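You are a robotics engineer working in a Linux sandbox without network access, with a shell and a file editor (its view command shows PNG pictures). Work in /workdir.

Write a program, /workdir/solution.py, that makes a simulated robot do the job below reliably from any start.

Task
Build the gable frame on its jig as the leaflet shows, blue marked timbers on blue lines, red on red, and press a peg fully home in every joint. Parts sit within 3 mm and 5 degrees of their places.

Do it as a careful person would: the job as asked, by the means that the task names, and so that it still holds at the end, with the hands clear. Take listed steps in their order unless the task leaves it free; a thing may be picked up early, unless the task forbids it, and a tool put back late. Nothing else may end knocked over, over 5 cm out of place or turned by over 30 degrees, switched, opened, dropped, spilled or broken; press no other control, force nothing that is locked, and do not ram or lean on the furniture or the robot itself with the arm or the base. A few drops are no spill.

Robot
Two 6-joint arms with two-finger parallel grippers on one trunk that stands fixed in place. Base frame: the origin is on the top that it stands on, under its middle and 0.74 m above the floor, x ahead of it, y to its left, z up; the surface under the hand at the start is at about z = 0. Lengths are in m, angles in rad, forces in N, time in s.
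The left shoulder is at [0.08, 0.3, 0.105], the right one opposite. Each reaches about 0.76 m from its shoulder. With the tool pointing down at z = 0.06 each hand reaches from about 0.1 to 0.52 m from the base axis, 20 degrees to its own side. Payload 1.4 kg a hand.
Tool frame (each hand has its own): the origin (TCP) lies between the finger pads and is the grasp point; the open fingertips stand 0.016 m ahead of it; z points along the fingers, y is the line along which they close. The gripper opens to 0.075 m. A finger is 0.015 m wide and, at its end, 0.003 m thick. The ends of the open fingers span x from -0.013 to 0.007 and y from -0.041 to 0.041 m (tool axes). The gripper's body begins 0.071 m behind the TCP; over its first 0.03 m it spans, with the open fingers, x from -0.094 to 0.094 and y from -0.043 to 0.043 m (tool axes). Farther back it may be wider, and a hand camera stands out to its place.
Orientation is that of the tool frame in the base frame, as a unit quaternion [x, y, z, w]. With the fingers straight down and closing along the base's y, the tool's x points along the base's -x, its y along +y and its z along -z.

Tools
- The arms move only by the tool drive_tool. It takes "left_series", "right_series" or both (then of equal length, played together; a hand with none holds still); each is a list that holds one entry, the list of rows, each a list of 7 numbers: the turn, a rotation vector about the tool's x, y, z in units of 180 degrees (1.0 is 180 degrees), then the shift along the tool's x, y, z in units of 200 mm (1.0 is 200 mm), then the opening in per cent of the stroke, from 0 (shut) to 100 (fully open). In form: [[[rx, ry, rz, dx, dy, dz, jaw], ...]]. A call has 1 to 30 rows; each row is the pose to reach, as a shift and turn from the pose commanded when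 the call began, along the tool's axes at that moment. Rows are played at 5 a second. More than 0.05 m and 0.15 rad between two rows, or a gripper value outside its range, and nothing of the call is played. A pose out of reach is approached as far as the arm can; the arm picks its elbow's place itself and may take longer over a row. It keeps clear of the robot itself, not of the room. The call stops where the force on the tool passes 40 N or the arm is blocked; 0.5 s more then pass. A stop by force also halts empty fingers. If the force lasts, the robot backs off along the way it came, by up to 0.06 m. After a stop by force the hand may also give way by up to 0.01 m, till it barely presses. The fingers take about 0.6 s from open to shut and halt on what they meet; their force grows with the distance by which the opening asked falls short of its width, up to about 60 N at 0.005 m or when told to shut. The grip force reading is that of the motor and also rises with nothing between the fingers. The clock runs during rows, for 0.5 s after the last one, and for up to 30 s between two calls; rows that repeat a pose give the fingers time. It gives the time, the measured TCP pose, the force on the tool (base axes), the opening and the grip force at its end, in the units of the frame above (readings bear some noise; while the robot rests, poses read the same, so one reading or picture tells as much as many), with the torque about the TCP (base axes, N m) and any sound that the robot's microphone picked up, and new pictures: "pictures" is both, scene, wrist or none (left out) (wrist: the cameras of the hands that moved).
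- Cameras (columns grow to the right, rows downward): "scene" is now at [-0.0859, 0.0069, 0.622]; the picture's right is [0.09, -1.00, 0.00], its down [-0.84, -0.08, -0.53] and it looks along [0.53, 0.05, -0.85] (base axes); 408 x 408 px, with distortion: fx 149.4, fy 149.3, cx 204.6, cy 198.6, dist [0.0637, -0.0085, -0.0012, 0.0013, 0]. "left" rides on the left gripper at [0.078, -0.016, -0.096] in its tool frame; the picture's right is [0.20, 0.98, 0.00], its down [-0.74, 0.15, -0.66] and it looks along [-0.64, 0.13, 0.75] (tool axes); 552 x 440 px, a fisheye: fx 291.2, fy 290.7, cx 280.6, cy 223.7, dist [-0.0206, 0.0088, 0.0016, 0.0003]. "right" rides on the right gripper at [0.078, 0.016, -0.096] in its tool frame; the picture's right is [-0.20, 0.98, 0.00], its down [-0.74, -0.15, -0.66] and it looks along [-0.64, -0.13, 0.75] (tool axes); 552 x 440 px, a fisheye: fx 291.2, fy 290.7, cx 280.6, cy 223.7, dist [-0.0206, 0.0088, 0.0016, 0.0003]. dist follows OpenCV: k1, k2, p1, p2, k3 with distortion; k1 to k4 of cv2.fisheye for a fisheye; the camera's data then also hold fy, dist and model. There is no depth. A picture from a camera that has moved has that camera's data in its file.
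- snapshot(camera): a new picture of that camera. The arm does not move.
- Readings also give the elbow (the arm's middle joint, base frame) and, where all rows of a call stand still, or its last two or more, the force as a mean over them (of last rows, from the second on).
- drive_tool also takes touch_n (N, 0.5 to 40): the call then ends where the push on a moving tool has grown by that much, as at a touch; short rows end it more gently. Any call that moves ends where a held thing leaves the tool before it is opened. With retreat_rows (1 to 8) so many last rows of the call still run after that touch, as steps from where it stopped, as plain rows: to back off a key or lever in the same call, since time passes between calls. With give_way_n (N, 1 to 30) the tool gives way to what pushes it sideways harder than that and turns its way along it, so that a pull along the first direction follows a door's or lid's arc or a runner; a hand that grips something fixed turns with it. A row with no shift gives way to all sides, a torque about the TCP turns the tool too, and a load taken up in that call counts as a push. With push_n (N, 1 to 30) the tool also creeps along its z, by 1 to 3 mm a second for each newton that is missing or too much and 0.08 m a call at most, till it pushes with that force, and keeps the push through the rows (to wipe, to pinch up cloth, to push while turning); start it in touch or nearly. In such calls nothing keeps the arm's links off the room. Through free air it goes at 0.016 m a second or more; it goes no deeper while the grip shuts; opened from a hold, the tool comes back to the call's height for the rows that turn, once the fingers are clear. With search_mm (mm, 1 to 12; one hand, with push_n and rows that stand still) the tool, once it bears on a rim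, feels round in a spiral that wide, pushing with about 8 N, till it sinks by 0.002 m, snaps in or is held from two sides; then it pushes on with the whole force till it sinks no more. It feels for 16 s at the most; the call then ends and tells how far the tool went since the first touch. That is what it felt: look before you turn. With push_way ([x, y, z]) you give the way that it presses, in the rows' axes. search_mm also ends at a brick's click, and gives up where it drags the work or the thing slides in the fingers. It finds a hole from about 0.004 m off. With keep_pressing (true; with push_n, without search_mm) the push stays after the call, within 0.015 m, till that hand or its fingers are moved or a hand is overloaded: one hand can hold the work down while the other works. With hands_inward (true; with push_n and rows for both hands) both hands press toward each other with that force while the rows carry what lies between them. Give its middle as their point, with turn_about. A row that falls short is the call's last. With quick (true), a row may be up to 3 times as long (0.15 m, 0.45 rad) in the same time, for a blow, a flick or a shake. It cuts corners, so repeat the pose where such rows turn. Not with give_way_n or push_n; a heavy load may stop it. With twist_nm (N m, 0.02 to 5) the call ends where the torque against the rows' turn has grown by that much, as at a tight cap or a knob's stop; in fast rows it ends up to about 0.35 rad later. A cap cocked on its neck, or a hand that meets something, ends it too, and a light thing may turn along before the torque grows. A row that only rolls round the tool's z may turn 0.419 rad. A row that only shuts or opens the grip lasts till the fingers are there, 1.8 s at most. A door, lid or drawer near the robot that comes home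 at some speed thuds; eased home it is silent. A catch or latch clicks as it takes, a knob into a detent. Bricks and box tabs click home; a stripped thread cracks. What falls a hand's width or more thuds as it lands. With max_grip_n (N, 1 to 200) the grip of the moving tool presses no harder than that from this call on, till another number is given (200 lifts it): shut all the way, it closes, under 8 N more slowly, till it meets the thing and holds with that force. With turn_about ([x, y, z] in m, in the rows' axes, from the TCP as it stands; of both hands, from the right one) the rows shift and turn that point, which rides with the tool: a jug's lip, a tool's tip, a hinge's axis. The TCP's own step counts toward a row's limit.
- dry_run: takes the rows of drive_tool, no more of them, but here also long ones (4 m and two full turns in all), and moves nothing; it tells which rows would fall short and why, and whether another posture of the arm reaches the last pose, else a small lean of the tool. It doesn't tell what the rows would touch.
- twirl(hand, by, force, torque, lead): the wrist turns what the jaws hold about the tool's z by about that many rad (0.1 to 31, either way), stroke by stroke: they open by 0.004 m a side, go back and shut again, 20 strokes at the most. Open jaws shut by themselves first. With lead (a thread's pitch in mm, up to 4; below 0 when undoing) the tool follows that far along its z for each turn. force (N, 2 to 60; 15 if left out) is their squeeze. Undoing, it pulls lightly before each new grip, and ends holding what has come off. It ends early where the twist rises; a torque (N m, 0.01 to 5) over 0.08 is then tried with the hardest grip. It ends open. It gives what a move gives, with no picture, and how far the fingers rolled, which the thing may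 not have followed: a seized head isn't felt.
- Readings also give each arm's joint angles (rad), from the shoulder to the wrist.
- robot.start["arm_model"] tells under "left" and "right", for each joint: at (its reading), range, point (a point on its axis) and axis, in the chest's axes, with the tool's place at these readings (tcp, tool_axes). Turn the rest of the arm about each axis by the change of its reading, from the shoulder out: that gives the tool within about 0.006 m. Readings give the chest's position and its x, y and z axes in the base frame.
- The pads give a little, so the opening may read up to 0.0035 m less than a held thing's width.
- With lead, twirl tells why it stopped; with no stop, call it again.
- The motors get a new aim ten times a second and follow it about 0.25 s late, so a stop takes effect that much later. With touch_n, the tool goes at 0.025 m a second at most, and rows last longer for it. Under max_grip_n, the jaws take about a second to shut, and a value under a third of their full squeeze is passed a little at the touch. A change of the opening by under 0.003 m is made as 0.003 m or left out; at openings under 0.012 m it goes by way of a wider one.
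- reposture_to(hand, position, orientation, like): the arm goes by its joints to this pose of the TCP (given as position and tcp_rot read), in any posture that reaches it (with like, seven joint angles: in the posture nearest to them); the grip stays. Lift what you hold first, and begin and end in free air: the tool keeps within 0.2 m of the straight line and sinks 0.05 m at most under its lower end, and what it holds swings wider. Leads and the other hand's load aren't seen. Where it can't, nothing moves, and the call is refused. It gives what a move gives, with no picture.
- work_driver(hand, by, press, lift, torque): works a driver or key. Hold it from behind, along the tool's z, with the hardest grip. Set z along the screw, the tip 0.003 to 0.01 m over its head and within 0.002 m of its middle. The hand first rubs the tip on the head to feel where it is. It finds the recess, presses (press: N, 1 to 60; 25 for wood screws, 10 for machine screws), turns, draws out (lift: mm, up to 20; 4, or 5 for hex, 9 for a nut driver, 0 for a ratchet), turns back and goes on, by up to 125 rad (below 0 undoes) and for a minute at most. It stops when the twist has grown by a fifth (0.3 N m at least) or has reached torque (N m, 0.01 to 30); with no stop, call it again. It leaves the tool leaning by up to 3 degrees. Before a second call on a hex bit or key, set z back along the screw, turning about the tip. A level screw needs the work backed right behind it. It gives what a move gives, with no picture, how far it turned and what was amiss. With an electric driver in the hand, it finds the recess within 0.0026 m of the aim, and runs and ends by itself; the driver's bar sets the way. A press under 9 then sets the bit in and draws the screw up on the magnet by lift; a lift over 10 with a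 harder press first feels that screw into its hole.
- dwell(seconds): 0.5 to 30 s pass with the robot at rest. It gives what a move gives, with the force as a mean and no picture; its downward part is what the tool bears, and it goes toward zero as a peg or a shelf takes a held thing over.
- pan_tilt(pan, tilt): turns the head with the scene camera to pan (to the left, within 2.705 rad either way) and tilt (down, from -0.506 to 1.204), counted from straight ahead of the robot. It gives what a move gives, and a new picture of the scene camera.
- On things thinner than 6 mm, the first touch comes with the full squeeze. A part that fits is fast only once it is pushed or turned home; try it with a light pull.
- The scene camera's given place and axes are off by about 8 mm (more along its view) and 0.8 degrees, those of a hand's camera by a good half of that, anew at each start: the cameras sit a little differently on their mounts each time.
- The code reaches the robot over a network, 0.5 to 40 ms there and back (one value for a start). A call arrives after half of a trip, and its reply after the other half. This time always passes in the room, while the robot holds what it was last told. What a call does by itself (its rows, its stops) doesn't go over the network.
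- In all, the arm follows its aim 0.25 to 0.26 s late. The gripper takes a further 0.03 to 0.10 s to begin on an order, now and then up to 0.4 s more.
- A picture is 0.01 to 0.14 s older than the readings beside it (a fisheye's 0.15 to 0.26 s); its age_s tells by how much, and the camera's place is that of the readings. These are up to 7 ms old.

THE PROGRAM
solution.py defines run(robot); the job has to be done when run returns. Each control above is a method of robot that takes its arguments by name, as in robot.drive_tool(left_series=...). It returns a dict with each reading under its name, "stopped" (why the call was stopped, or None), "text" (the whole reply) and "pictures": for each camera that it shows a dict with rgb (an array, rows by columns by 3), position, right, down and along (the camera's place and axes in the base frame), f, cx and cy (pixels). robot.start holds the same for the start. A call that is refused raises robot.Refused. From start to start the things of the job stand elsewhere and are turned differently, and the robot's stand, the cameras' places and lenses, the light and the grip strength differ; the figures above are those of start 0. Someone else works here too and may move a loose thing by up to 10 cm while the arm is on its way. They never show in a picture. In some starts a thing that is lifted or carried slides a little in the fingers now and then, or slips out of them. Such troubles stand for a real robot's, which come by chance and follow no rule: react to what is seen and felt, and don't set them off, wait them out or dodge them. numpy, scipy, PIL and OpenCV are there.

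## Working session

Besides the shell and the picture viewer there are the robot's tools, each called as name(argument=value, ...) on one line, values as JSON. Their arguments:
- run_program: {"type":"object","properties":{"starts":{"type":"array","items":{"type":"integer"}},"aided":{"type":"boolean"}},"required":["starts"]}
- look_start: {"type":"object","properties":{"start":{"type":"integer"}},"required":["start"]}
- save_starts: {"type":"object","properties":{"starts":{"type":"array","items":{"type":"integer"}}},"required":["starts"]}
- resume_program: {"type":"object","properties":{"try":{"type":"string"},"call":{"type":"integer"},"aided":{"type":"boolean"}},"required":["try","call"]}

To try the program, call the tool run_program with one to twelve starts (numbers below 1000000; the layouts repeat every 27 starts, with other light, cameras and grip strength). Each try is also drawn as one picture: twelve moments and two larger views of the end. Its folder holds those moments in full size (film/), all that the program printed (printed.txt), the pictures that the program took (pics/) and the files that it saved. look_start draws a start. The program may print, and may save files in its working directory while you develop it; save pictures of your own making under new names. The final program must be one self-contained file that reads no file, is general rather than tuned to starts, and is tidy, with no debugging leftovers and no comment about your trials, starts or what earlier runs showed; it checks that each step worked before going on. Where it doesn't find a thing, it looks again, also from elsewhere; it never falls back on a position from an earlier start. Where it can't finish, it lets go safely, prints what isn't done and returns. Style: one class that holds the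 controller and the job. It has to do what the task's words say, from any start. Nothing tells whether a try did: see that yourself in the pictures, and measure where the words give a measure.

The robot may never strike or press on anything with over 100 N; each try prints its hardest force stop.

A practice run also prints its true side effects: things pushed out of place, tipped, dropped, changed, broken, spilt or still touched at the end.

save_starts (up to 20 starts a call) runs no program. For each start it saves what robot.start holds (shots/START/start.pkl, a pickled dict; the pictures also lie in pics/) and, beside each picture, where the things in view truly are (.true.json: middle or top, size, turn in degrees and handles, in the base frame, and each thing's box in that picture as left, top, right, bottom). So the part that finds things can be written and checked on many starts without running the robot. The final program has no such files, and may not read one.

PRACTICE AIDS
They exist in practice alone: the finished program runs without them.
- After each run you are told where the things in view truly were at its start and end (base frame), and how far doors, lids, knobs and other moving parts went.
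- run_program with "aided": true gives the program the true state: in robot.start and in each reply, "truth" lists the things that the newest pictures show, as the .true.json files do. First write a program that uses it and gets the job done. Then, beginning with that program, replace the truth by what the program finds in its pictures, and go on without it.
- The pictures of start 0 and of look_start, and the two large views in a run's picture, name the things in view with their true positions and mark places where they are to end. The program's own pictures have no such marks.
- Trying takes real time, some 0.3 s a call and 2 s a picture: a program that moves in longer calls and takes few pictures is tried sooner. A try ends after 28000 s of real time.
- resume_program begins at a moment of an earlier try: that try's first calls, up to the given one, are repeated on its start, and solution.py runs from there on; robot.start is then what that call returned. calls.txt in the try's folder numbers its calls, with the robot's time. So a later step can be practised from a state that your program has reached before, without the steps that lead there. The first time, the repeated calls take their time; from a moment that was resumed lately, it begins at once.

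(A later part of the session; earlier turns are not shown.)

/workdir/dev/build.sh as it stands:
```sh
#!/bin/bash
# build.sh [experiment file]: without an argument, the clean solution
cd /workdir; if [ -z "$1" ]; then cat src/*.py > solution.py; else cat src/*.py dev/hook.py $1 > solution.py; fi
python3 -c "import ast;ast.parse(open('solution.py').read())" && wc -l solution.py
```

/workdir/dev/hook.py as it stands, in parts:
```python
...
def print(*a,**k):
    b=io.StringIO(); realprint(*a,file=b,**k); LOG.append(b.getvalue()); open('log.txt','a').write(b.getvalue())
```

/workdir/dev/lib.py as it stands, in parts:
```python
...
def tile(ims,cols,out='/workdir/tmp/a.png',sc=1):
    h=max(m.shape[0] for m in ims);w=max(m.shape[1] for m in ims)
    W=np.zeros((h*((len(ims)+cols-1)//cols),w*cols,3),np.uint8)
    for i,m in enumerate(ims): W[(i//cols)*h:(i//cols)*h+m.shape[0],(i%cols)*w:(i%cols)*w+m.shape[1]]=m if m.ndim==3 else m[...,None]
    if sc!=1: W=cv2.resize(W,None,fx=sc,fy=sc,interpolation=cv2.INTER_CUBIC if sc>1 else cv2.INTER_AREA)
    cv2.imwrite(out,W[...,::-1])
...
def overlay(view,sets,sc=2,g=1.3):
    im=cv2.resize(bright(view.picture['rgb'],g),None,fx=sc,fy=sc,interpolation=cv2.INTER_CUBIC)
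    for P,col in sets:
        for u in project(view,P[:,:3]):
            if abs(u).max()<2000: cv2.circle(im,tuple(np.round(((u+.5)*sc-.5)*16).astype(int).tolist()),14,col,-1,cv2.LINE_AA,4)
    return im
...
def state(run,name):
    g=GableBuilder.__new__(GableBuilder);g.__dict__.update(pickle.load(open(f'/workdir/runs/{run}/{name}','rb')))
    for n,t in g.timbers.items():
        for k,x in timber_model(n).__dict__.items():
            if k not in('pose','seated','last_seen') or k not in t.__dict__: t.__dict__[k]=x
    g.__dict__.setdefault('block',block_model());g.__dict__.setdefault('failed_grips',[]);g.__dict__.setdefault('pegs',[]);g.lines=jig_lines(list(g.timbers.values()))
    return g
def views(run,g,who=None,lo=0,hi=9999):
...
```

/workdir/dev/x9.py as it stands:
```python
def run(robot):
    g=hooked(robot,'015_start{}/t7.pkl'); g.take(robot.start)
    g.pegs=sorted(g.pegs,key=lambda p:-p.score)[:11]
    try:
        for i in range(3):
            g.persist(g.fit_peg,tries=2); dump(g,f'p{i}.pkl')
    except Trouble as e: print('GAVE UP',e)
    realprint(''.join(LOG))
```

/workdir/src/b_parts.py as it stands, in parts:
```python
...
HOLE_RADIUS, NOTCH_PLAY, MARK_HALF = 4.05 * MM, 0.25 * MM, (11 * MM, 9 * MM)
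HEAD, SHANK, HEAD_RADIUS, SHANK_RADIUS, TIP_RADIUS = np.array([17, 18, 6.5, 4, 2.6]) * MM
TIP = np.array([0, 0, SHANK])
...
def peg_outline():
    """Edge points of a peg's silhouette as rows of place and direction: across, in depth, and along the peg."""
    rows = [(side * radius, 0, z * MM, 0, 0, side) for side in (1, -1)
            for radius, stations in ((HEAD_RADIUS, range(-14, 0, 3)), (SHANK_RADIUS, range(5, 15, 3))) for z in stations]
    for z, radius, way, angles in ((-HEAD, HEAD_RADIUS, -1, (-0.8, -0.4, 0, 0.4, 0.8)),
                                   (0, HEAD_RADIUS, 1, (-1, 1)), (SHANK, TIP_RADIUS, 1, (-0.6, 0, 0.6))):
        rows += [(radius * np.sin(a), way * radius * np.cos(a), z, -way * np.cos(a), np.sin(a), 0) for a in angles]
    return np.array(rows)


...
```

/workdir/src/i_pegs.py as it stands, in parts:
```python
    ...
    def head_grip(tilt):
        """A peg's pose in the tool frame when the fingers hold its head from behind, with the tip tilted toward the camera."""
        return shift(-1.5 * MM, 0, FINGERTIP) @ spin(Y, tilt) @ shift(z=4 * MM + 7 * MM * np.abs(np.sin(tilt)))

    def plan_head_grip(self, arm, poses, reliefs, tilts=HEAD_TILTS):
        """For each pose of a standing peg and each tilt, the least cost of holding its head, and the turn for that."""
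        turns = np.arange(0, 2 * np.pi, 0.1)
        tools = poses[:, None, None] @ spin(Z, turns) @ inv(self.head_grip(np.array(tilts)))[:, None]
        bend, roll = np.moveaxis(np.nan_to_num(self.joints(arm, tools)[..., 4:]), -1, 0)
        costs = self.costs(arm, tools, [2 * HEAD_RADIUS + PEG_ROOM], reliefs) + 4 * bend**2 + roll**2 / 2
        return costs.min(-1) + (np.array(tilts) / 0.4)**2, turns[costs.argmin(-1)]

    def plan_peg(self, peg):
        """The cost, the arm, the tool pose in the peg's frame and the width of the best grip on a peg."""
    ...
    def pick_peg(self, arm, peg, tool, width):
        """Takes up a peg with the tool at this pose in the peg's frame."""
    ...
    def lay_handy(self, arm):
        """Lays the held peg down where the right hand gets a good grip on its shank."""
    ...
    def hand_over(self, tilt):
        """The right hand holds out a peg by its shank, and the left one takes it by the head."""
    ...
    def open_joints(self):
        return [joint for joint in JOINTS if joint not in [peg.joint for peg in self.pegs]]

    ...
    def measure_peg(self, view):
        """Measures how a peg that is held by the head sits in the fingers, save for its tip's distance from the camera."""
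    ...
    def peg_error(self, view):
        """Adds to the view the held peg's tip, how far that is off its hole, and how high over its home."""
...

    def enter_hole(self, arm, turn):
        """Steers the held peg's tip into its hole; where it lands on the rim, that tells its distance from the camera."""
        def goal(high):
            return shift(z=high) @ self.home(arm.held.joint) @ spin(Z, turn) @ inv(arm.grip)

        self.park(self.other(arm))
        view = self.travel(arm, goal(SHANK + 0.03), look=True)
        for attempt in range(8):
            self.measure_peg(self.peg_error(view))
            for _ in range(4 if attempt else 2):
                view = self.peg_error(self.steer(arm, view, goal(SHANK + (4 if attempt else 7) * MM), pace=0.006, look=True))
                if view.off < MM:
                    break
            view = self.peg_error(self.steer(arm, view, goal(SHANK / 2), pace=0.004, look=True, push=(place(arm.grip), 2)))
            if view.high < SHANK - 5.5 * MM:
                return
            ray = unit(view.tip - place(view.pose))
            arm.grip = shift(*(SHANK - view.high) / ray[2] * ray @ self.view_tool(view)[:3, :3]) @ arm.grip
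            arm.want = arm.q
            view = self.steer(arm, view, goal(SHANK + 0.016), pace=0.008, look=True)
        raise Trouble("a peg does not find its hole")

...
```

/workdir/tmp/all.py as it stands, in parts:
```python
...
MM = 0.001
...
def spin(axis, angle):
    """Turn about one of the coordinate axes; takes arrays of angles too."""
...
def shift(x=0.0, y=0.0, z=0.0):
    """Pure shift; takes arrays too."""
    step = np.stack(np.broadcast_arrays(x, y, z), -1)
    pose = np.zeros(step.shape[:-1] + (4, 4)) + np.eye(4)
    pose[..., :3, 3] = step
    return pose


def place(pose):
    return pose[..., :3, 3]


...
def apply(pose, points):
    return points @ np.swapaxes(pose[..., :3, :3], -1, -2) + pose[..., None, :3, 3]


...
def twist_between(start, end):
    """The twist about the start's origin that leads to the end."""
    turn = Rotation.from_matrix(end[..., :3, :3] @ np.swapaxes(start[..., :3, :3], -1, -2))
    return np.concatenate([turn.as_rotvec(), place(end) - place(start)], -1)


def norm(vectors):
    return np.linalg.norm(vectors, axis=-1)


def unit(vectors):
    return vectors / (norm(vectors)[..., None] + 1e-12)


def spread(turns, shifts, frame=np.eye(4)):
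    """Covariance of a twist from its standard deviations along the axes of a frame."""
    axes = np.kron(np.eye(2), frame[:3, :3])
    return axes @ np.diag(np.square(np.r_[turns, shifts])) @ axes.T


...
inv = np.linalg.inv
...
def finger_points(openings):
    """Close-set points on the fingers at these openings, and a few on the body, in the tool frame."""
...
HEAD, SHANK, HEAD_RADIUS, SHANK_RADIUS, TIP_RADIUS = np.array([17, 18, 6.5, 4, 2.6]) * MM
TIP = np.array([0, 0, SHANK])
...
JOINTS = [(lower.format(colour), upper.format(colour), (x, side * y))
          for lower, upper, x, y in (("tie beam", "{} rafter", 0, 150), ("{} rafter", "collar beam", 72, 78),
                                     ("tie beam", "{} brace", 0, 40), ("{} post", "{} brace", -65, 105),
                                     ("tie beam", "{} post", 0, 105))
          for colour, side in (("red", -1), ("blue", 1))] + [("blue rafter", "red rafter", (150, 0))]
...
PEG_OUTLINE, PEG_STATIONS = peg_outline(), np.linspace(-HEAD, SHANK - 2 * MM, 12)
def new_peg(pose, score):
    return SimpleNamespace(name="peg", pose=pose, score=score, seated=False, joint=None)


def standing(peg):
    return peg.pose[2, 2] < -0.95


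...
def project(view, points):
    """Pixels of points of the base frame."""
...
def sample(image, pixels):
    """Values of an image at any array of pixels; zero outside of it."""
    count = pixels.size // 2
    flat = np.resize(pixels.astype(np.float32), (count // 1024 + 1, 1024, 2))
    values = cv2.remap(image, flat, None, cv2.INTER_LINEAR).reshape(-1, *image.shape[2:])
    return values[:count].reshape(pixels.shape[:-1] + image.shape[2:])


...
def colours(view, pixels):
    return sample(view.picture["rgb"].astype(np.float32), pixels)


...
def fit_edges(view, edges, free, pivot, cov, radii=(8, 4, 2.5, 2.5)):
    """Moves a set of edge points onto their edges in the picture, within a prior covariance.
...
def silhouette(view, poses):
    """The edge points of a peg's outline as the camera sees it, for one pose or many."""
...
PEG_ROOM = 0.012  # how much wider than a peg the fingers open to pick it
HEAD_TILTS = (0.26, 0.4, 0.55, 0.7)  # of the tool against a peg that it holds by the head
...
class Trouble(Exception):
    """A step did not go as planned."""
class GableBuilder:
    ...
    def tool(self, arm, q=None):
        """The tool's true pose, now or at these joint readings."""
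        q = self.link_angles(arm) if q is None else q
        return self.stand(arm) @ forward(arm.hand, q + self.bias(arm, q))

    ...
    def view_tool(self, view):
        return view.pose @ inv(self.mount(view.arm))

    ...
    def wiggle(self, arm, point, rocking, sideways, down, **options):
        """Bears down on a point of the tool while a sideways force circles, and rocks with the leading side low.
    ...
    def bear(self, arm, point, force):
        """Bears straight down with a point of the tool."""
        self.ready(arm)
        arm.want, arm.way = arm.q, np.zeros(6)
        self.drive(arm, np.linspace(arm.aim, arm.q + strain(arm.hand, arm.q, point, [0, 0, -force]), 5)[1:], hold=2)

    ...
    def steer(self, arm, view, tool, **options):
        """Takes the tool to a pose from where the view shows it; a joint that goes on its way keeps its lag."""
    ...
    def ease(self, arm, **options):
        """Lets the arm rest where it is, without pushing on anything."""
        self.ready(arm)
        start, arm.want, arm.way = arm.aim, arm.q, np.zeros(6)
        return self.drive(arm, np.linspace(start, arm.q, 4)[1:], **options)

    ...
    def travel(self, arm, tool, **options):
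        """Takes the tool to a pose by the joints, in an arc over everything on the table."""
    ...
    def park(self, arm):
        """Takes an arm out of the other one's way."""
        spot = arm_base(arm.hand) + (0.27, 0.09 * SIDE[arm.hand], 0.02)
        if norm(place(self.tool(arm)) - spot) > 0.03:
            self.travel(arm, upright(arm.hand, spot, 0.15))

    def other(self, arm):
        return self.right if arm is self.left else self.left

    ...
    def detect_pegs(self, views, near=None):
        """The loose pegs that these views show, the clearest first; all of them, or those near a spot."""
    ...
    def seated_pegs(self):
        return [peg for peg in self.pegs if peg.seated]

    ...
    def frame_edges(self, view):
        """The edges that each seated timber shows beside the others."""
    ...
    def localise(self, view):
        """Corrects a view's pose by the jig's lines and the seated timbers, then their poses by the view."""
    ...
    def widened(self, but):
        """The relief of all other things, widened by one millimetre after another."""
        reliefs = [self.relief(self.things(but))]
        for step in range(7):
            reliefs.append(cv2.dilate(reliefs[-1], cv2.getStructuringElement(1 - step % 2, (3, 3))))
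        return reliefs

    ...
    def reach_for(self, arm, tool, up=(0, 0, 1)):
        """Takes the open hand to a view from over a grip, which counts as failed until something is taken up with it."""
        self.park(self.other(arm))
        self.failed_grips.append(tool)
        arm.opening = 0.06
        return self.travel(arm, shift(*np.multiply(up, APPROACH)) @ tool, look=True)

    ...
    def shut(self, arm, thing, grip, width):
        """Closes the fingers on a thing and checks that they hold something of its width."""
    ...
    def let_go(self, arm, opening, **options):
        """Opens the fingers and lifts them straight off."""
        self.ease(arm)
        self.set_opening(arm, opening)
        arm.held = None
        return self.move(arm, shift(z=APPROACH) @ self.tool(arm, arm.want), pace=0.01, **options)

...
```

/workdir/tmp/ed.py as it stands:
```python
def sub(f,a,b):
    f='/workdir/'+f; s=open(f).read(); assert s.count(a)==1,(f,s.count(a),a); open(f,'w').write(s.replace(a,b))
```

View /workdir/tmp/a.png

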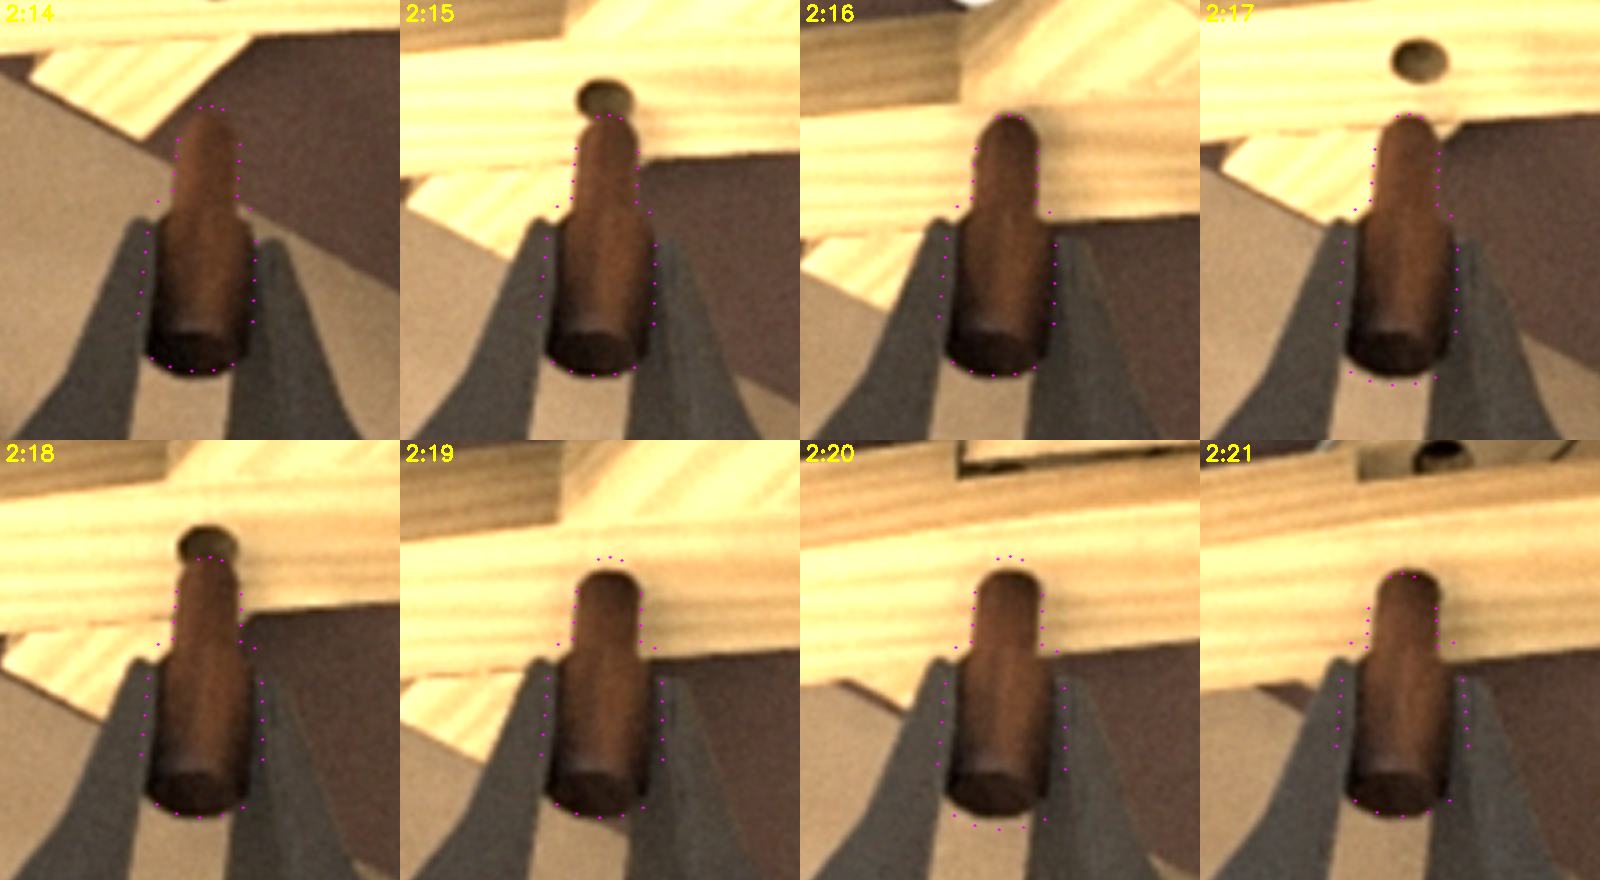

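```bash
cd /workdir
cat > tmp/t35.py <<'E'
exec(open('/workdir/dev/lib.py').read())
ims=[]
for run in ('017_start2','018_start5'):
    g=state(run,'handed.pkl');g.left.held=g.right.held=None
    import copy
    for v in views(run,g,None,8,11):
        t0=g.view_tool(v);old={n:t.pose for n,t in g.timbers.items()}
        try: g.localise(v)
        except Trouble as e: print(e)
        for n,t in g.timbers.items(): t.pose=old[n]
        t1=g.view_tool(v);p=np.array([[0,0,.016]])
        print(run,v.n,v.hand,apply(t1,p)*1e3,(apply(t1,p)-apply(t0,p))*1e3,twist_between(t0,t1)[:3],np.sqrt(np.diag(v.cov))*1e3)
        if v.n in(8,11): ims.append(overlay(v,[(e,(0,255,0)) for e in g.frame_edges(v).values()],1))
    print(t1,g.view_tool(views(run,g,None,10,10)[0]))
tile(ims,2)
E
python3 tmp/t35.py
```

```text
017_start2 8 left [[217.053  29.696 139.854]] [[ 0.798 -1.344  0.739]] [0.    0.002 0.004] [4.863 3.543 3.299 0.598 1.078 1.38 ]
017_start2 9 left [[220.826   5.735 113.249]] [[ 1.123 -2.049  0.456]] [0.002 0.002 0.006] [4.843 3.438 3.294 0.653 1.215 1.336]
017_start2 10 left [[224.422  -8.211 102.398]] [[ 0.989 -1.8    1.168]] [0.    0.002 0.005] [4.832 3.373 3.317 0.692 1.302 1.285]
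017_start2 11 right [[226.646 -10.714  87.446]] [[ 1.491  1.337 -0.35 ]] [ 0.003 -0.002 -0.001] [3.445 4.159 2.321 0.938 1.114 0.908]
[[-0.366  0.831 -0.419  0.233]
 [ 0.59   0.555  0.586 -0.02 ]
 [ 0.72  -0.032 -0.694  0.099]
 [ 0.     0.     0.     1.   ]] [[ 0.896  0.422  0.137  0.221]
 [ 0.385 -0.586 -0.713  0.005]
 [-0.22   0.692 -0.688  0.112]
 [ 0.     0.     0.     1.   ]]
018_start5 8 left [[216.62   31.608 136.75 ]] [[ 1.323 -0.736 -1.882]] [0.007 0.001 0.003] [5.376 3.801 3.228 0.626 1.144 1.806]
018_start5 9 left [[222.054   7.1   111.1  ]] [[ 1.508 -0.47  -2.27 ]] [0.008 0.001 0.003] [5.269 3.593 3.229 0.661 1.315 1.696]
018_start5 10 left [[225.518  -5.608 101.214]] [[ 1.833 -0.08  -2.941]] [0.01  0.002 0.005] [5.203 3.507 3.254 0.688 1.404 1.629]
018_start5 11 right [[229.114 -18.367  79.879]] [[ 0.413  0.682 -0.279]] [-0.003  0.004 -0.003] [3.187 3.511 2.315 0.748 1.04  0.835]
[[ 0.36  -0.833 -0.42   0.236]
 [-0.604 -0.551  0.576 -0.028]
 [-0.711  0.046 -0.701  0.091]
 [ 0.     0.     0.     1.   ]] [[ 0.895  0.423  0.138  0.221]
 [ 0.386 -0.584 -0.714  0.006]
 [-0.221  0.692 -0.687  0.115]
 [ 0.     0.     0.     1.   ]]
```

View /workdir/tmp/a.png

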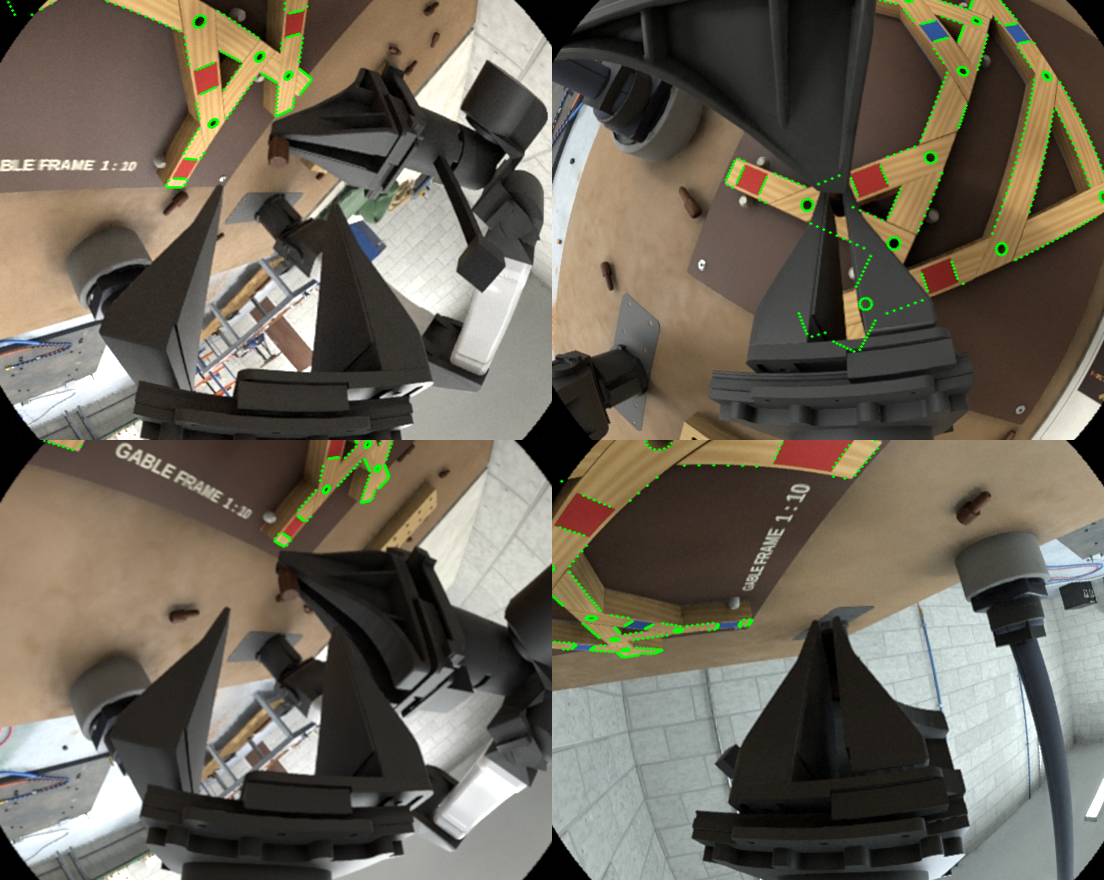

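```bash
cd /workdir; python3 - <<'E'
exec(open('/workdir/tmp/ed.py').read())
s=open('src/i_pegs.py').read()
s=s[:s.index('    def enter_hole(')]+'''    def slide_on_ray(self, view, way, length):
        """Corrects the held peg's distance from the camera, so that its tip goes so far this way."""
        ray = unit(view.tip - place(view.pose))
        view.arm.grip = shift(*length / (ray @ way) * ray @ self.view_tool(view)[:3, :3]) @ view.arm.grip

    def enter_hole(self, arm, turn):
        """Steers the held peg's tip into its hole; where it lands on the rim, that tells its distance from the camera."""
        def goal(high):
            return shift(z=high) @ self.home(arm.held.joint) @ spin(Z, turn) @ inv(arm.grip)

        self.park(self.other(arm))
        for attempt in range(9):
            if attempt % 2 == 0:
                view = self.travel(arm, goal(SHANK + 0.025), look=True) if attempt == 0 else self.steer(arm, view, goal(SHANK + 0.02), pace=0.008, look=True)
                self.measure_peg(self.peg_error(view))
            for _ in range(4 if attempt else 2):
                view = self.peg_error(self.steer(arm, view, goal(SHANK + (4 if attempt else 7) * MM), pace=0.006, look=True))
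                if view.off < MM:
                    break
            self.steer(arm, view, goal(SHANK - 6 * MM), pace=0.004, push=(place(arm.grip), 2))
            self.bear(arm, apply(arm.grip, TIP[None])[0], 18)
            view = self.peg_error(self.ease(arm, look=True))
            print('    tip', sample(view.oak, project(view, view.tip[None])), colours(view, project(view, view.tip[None])))
            if view.high < SHANK - 2 * MM and sample(view.oak, project(view, view.tip[None]))[0] < 0.5:
                way = unit((view.tip - place(view.pose)) * (1, 1, 0))
                self.slide_on_ray(view, way, (place(goal(0) @ arm.grip) - view.tip) @ way)
                print('   entered', attempt, apply(arm.grip, TIP[None])[0] * 1e3)
                return
            self.slide_on_ray(view, np.eye(3)[Z], SHANK - view.high)
        raise Trouble("a peg does not find its hole")

    def press_peg(self, arm):
        """Presses the held peg home, works the timbers into line where it sticks, lets go and looks how it sits."""
        peg, tip = arm.held, apply(arm.grip, TIP[None])[0]
        for attempt in range(6):
            for force in (28, 31 + attempt, 32 + attempt):
                self.bear(arm, tip, force)
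                print('     bear', self.reply[arm.hand + '_contact_force'], self.reply[arm.hand + '_position'])
            view = self.peg_error(self.ease(arm, look=True))
            if view.high < 4 * MM:
                break
            print('    wiggle')
            self.wiggle(arm, tip, np.diag([0.05, 0.05, 0]), 3.5 + 0.7 * attempt, 4)
        clearance = -apply(inv(arm.grip), finger_points([0]))[:, 2].max()
        view = self.let_go(arm, 2 * HEAD_RADIUS + PEG_ROOM, look=True)
        peg.pose = self.home(peg.joint)
        self.pegs.append(peg)
        peg.seated = self.standing_out(view, peg) < 1.5 * MM and clearance > 2 * MM
        print('  clearance', clearance * 1e3, peg.seated)

    def standing_out(self, view, peg):
        """Measures how far a peg stands out of its joint."""
        self.localise(view)
        home = self.home(peg.joint)
        fits = [fit_edges(view, silhouette(view, shift(z=high) @ home)[PEG_OUTLINE[:, 2] <= 0], view.free, place(home),
                          spread([0.005] * 3, [0.3 * MM, 0.3 * MM, 2 * MM]), (3, 2.5, 2.5)) for high in np.arange(0, 14, 2) * MM]
        best = np.argmax([fit.count for fit in fits])
        peg.pose = fits[best].motion @ shift(z=2 * MM * best) @ home
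        print('  checked', self.robot.n, [fit.count for fit in fits], round(fits[best].share, 2), (place(peg.pose) - place(home)) * 1e3)
        return peg.pose[2, 3] - home[2, 3]

    def regrip(self, arm, peg, tool):
        """Takes a peg that stands in its joint by the head."""
        view = self.reach_for(arm, peg.pose @ tool)
        self.standing_out(view, peg)
        arm.opening = 2 * HEAD_RADIUS + PEG_ROOM
        view = self.localise(self.steer(arm, view, shift(z=0.02) @ peg.pose @ tool, pace=0.008, look=True))
        view = self.localise(self.steer(arm, view, shift(z=2 * MM) @ peg.pose @ tool, pace=0.005, look=True))
        self.shut(arm, peg, inv(self.view_tool(view)) @ peg.pose, 2 * HEAD_RADIUS)

    def fit_peg(self):
        """Brings one more peg home."""
        done = len(self.seated_pegs())
        while len(self.seated_pegs()) == done:
            plans = [(self.plan_peg(peg), peg) for peg in self.pegs if not peg.seated]
            (cost, arm, tool, width), peg = min(plans, key=lambda plan: plan[0][0] - 20 * standing(plan[1]))
            print('peg', self.robot.n, round(cost, 1), arm.hand, width, place(peg.pose) * 1e3, inv(tool)[:3, 2])
            if np.isinf(cost):
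                raise Trouble("no grip suits a peg")
            if peg.joint:
                self.regrip(arm, peg, tool)
                self.press_peg(arm)
                continue
            upright_peg = standing(peg)
            self.pick_peg(arm, peg, tool, width)
            if upright_peg:
                joints, tilts = self.open_joints(), [np.arcsin(arm.grip[0, 2])]
            elif arm is self.right and width == 2 * SHANK_RADIUS:
                joints, tilts, arm = self.open_joints()[:1], HEAD_TILTS, self.left
            else:
                self.lay_handy(arm)
                continue
            costs, turns = self.plan_head_grip(arm, np.array([self.home(joint) for joint in joints]), self.widened(None), tilts)
            joint, tilt = np.unravel_index(costs.argmin(), costs.shape)
            print('   joint', joints[joint], tilts[tilt], costs.min().round(1), 'nominal', apply(self.head_grip(tilts[tilt]), TIP[None])[0] * 1e3)
            if arm.held is None:
                self.hand_over(tilts[tilt])
            arm.held.joint = joints[joint]
            self.enter_hole(arm, turns[joint, tilt])
            self.press_peg(arm)
'''
s=s.replace("shift(z=4 * MM + 7 * MM * np.abs(np.sin(tilt)))","shift(z=5 * MM + 7 * MM * np.abs(np.sin(tilt)))")
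open('src/i_pegs.py','w').write(s)
E
sed -i 's/tries=2/tries=1/' dev/x9.py; dev/build.sh dev/x9.py
```

```text
1845 solution.py
```

resume_program(try="015_start2", call=156)

```text
start 2: the program ran to its end; ended at 621 s after 73 calls; force stops 0; side effects: none; picture: runs/024_start2/film.png
truly, at the start (base frame, m): tie beam middle [0.358, 0.317, 0.01], turned 1.0 degrees; collar beam middle [0.255, 0.578, 0.01], turned 79.0 degrees; blue marked post middle [0.123, 0.514, 0.01], turned 12.0 degrees; blue marked brace middle [0.235, -0.211, 0.01], turned 0.0 degrees; blue marked rafter middle [0.275, -0.17, 0.01], turned 0.0 degrees; red marked post middle [0.406, -0.214, 0.01], turned -4.0 degrees; red marked brace middle [0.476, 0.465, 0.01], turned 18.0 degrees; red marked rafter middle [0.239, 0.4, 0.01], turned -14.0 degrees; oak peg middle [0.456, -0.154, 0.007], turned 91.0 degrees; oak peg middle [-0.004, -0.198, 0.007], turned -41.0 degrees; oak peg middle [0.502, -0.373, 0.007], turned -125.0 degrees; oak peg middle [0.085, -0.066, 0.007], turned 155.0 degrees; oak peg middle [0.425, -0.373, 0.007], turned 2.0 degrees; oak peg middle [0.504, -0.267, 0.007], turned -10.0 degrees; oak peg middle [0.355, -0.392, 0.007], turned 163.0 degrees; oak peg middle [0.233, -0.402, 0.007], turned -68.0 degrees
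truly, at the end (base frame, m): tie beam middle [0.268, 0.081, 0.022], turned -90.0 degrees; collar beam middle [0.341, 0.082, 0.022], turned -90.0 degrees; blue marked post middle [0.207, 0.185, 0.022], turned 0.0 degrees; blue marked brace middle [0.236, 0.153, 0.022], turned -45.0 degrees; blue marked rafter middle [0.332, 0.169, 0.022], turned -44.0 degrees; red marked post middle [0.206, -0.024, 0.022], turned 0.0 degrees; red marked brace middle [0.236, 0.008, 0.022], turned 45.0 degrees; red marked rafter middle [0.331, -0.007, 0.022], turned 45.0 degrees; oak peg middle [0.456, -0.154, 0.007], turned 91.0 degrees; oak peg middle [-0.004, -0.198, 0.007], turned -41.0 degrees; oak peg middle [0.502, -0.373, 0.007], turned -125.0 degrees; oak peg middle [0.085, -0.066, 0.007], turned 155.0 degrees; oak peg middle [0.425, -0.373, 0.007], turned 2.0 degrees; oak peg middle [0.504, -0.267, 0.007], turned -10.0 degrees; oak peg middle [0.269, 0.231, 0.03], turned 83.0 degrees; oak peg middle [0.268, -0.069, 0.03], turned 22.0 degrees
0067
   joint ('tie beam', 'red rafter', (0, -150)) 0.26 1.1 nominal [ 4.875  0.    39.966]
   handed 12 0.0115
     14 [ 0.8  0.  41.8] [-2.1, 5.3, -2.9]
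    measured 14 12 0.92 0.29 [ 2.963  0.1   39.018]
     15 [-0.   0.8 23.1] [2.3, -3.7, 1.2]
     18 [-1.9  3.7 12.7] [0.8, -0.4, 3.0]
    tip [1.] [[36.062 22.    12.125]]
     19 [-4.3  6.  18. ] [-3.2, 4.4, -1.0]
     20 [-0.4  0.6 19.9] [-0.5, 2.7, -1.7]
     23 [-0.6  0.1  3.9] [2.0, -3.5, 1.0]
    tip [0.] [[150.938 121.     80.938]]
   entered 1 [ 6.492 -0.599 32.819]
     bear [-0.6, 0.9, 23.4] [0.2555, -0.0756, 0.0476]
     bear [0.7, -1.9, 27.7] [0.2541, -0.0758, 0.0427]
     bear [1.2, -0.4, 30.5] [0.2545, -0.0756, 0.0425]
     27 [-0.2 -0.3 -1.3] [-0.4, -0.6, 5.0]
  checked 30 [9, 10, 9, 7, 4, 3, 2] 0.59 [-0.    -0.035  2.158]
  clearance -1.7562351928865696 False
peg 30 2.1 right 0.013000000000000001 [264.657 -66.355  34.159] [0.257 0.    0.966]
  checked 32 [6, 6, 6, 5, 5, 4, 2] 0.35 [ 0.089 -0.042  0.857]
     bear [0.9, 0.3, 23.6] [0.2622, -0.0791, 0.0502]
     bear [0.9, 0.8, 30.2] [0.2619, -0.079, 0.0489]
     bear [0.5, 0.8, 30.4] [0.2621, -0.0791, 0.0487]
     39 [-0.1 -0.7 -1.3] [-0.8, -1.1, 3.9]
  checked 42 [3, 3, 3, 3, 2, 2, 2] 0.18 [0.052 0.003 0.827]
  clearance 6.884203522575446 True
saved p0.pkl at call 42 clock 540.8 cpu 9
peg 42 0.7 right 0.008 [ 356.8  -387.79    6.5 ] [1. 0. 0.]
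   picked 47 0.96 0.0067
   joint ('tie beam', 'blue rafter', (0, 150)) 0.26 1.1 nominal [ 4.875  0.    39.966]
   handed 53 0.0118
     55 [-0.  -0.9 42. ] [-1.6, -0.1, -2.7]
    measured 55 11 0.85 0.18 [ 2.726 -0.814 38.502]
     56 [ 0.1  0.8 24.7] [-1.2, -0.6, 1.1]
     59 [-2.2  0.1  9.2] [-0.5, 0.7, 2.1]
    tip [0.] [[133.57  103.703  66.688]]
   entered 0 [ 1.023 -0.498 41.471]
     bear [1.4, -0.3, 23.1] [0.2573, 0.2275, 0.0615]
     bear [-1.4, 0.0, 27.0] [0.2576, 0.2276, 0.06]
     bear [-0.7, -1.1, 29.8] [0.2576, 0.2278, 0.0595]
     63 [-0.1  0.1  4.5] [-0.7, 0.3, 6.6]
    wiggle
     bear [0.6, -0.3, 21.7] [0.2572, 0.2271, 0.0585]
     bear [1.5, 0.1, 28.2] [0.2576, 0.2268, 0.0565]
     bear [0.9, -0.6, 29.0] [0.2565, 0.2273, 0.0523]
     68 [-1.1  0.3 -2.7] [0.2, -0.1, 5.5]
  checked 71 [12, 11, 11, 10, 9, 7, 7] 0.71 [ 0.016 -0.017 -0.451]
  clearance 6.154535125476524 True
saved p1.pkl at call 71 clock 615.1 cpu 12
peg 71 0.8 right 0.008 [ 344.45  -460.174    6.5  ] [-1.  0.  0.]
TROUBLE a peg has moved 73
saved trouble73.pkl at call 73 clock 621.1 cpu 14
GAVE UP a peg has moved
```

```bash
cd /workdir; cat > tmp/t36.py <<'E'
exec(open('/workdir/dev/lib.py').read())
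g=state('024_start2','trouble73.pkl');ims=[]
for v in views('024_start2',g,'standing_out')+[v for n in (30,32,42,71) for v in views('024_start2',g,None,n,n)]:
    g.left.held=g.right.held=None;g.localise(v)
    j=JOINTS[0 if v.n<50 else 1];home=g.home(j)
    im=overlay(v,[(silhouette(v,home)[PEG_OUTLINE[:,2]<=0],(0,255,255))],6,1.6);c=(project(v,place(home)+(0,0,.008))*6).astype(int)
    ims.append(im[c[1]-200:c[1]+200,c[0]-200:c[0]+200].copy())
v=views('024_start2',g,None,73,73)[0]
ps=g.detect_pegs([v],np.array([.3445,-.460,.0065]));print([(p.score,place(p.pose),p.pose[:3,2]) for p in ps],len(g.pegs))
print([(round(float(p.score),2),(place(p.pose)*1e3).round().tolist()) for p in g.pegs])
ims.append(overlay(v,[(silhouette(v,p.pose),(0,255,255)) for p in ps]+[(silhouette(v,p.pose),(255,0,255)) for p in state('024_start2','p1.pkl').pegs],1)[:400,70:470])
for n in (2,3):
  v=views('024_start2',g,None,n,n)[0];p=g.detect_pegs([v],np.array([.235,-.4,.0065]))[0]
  im=overlay(v,[(silhouette(v,p.pose),(0,255,255))],6,1.6);c=(project(v,place(p.pose))*6).astype(int);ims.append(im[c[1]-200:c[1]+200,c[0]-200:c[0]+200].copy())
v=views('024_start2',g,None,3,3)[0];p=g.detect_pegs([v],np.array([.156,-.386,.0065]))[0];print(place(p.pose))
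for p in g.detect_pegs([v]):
  if norm(place(p.pose)-(.156,-.386,0))<.02:
    im=overlay(v,[(silhouette(v,p.pose),(0,255,255))],5,1.6);c=(project(v,place(p.pose))*5).astype(int);ims.append(im[c[1]-200:c[1]+200,c[0]-200:c[0]+200].copy())
tile(ims,4)
E
python3 tmp/t36.py
```

```text
[(np.float64(0.9703407287597656), array([ 0.331, -0.382,  0.007]), array([0.586, 0.811, 0.   ]))] 11
[(0.94, [81.0, -67.0, 7.0]), (0.91, [505.0, -260.0, 7.0]), (0.89, [504.0, -367.0, 7.0]), (0.87, [426.0, -367.0, 7.0]), (0.87, [-6.0, -200.0, 7.0]), (0.83, [156.0, -386.0, 7.0]), (0.81, [401.0, -263.0, 7.0]), (0.76, [453.0, -148.0, 7.0]), (0.96, [265.0, -66.0, 33.0]), (0.96, [260.0, 233.0, 32.0]), (0.97, [331.0, -383.0, 7.0])]
[ 0.157 -0.386  0.007]
```

View /workdir/tmp/a.png

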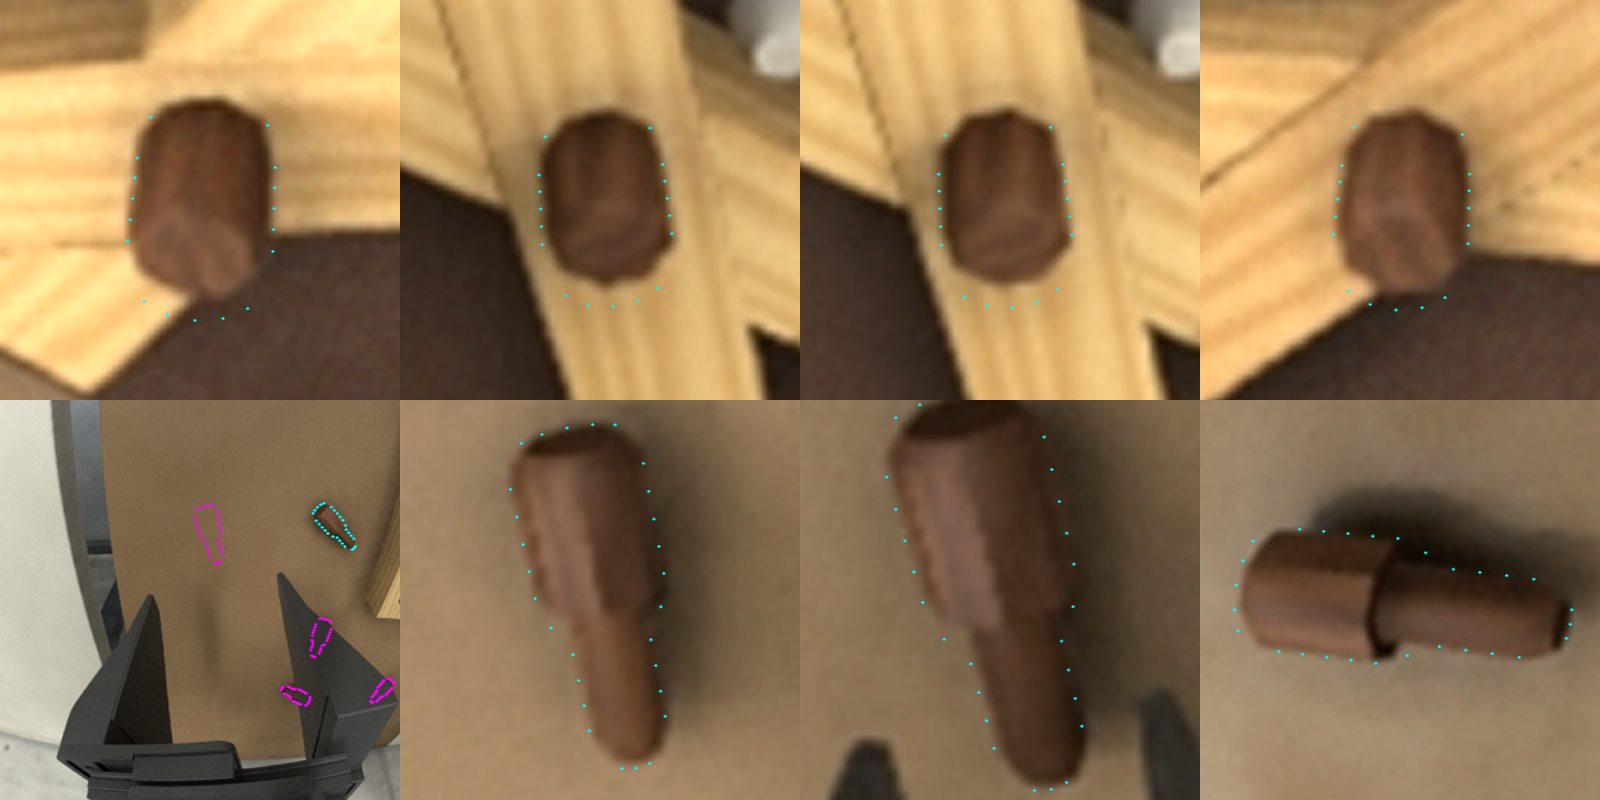

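```bash
cd /workdir; python3 - <<'E'
exec(open('/workdir/tmp/ed.py').read())
sub('src/b_parts.py','np.array([17, 18, 6.5, 4, 2.6])','np.array([15, 20, 6.5, 4, 2.8])')
sub('src/b_parts.py','((HEAD_RADIUS, range(-14, 0, 3)), (SHANK_RADIUS, range(5, 15, 3)))','((HEAD_RADIUS, range(-13, 0, 3)), (SHANK_RADIUS, range(6, 17, 3)))')
sub('src/b_parts.py','((-HEAD, HEAD_RADIUS, -1,','((-HEAD, HEAD_RADIUS - 0.7 * MM, -1,')
E
sed -i "s/if norm(place(p.pose)-(.156,-.386,0))<.02/if norm(place(p.pose)-(.156,-.386,0))<.02/" tmp/t36.py; python3 tmp/t36.py
```

```text
[(np.float64(0.9730101994105748), array([ 0.33 , -0.384,  0.007]), array([0.59 , 0.807, 0.   ]))] 11
[(0.94, [81.0, -67.0, 7.0]), (0.91, [505.0, -260.0, 7.0]), (0.89, [504.0, -367.0, 7.0]), (0.87, [426.0, -367.0, 7.0]), (0.87, [-6.0, -200.0, 7.0]), (0.83, [156.0, -386.0, 7.0]), (0.81, [401.0, -263.0, 7.0]), (0.76, [453.0, -148.0, 7.0]), (0.96, [265.0, -66.0, 33.0]), (0.96, [260.0, 233.0, 32.0]), (0.97, [331.0, -383.0, 7.0])]
[ 0.155 -0.386  0.007]
```

View /workdir/tmp/a.png

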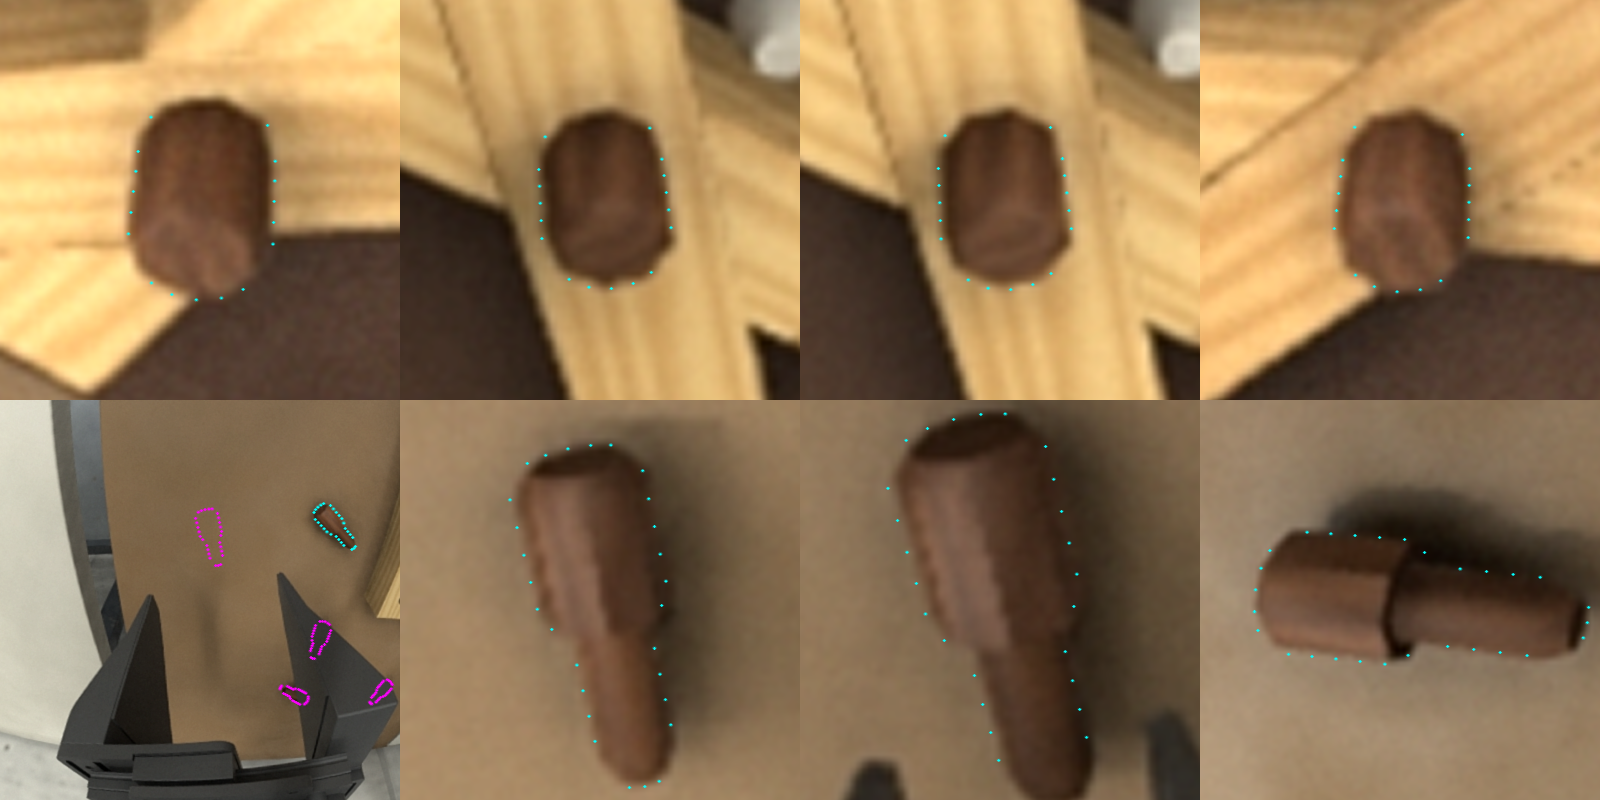

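```bash
cd /workdir; cat > tmp/t37.py <<'E'
exec(open('/workdir/dev/lib.py').read())
g=state('024_start2','trouble73.pkl');ims=[]
for a in g.arms: print(a.hand,g.calibration[a.unknowns][12:18]*1e3,np.sqrt(np.diag(g.calibration_cov))[a.unknowns][12:18]*1e3)
for n in (18,23,27,39,63,68):
    v=views('024_start2',g,None,n,n)[0]
    v.arm.held=new_peg(None,1);v.arm.grip=v.grip;g.localise(v);tool=g.view_tool(v)
    P=apply(tool,finger_points([v.width+.0012]));print(n,(P[:,2].min()-.032)*1e3,tool[:3,2])
    P=P[np.argsort(P[:,2])[:150]]
    im=overlay(v,[(P,(0,255,255))],5,2.2);c=(project(v,place(tool@shift(z=.016)))*5).astype(int)
    ims.append(im[c[1]-250:c[1]+250,c[0]-250:c[0]+250].copy())
tile(ims,3)
E
python3 tmp/t37.py
```

```text
left [-2.648  4.005 -0.087  0.581  0.76   2.664] [1.235 1.627 5.786 0.292 0.764 1.131]
right [ 2.838 -4.075  0.856  2.205 -1.787 -4.554] [1.204 1.662 5.783 0.309 0.764 1.148]
18 15.954643531707676 [ 0.131 -0.243 -0.961]
23 1.7577676072832726 [ 0.129 -0.249 -0.96 ]
27 -3.0209060208038174 [ 0.127 -0.239 -0.963]
39 5.413849045515881 [ 0.183  0.181 -0.966]
63 11.074155833934437 [ 0.165 -0.015 -0.986]
68 3.8623323731882957 [ 0.157 -0.017 -0.987]
```

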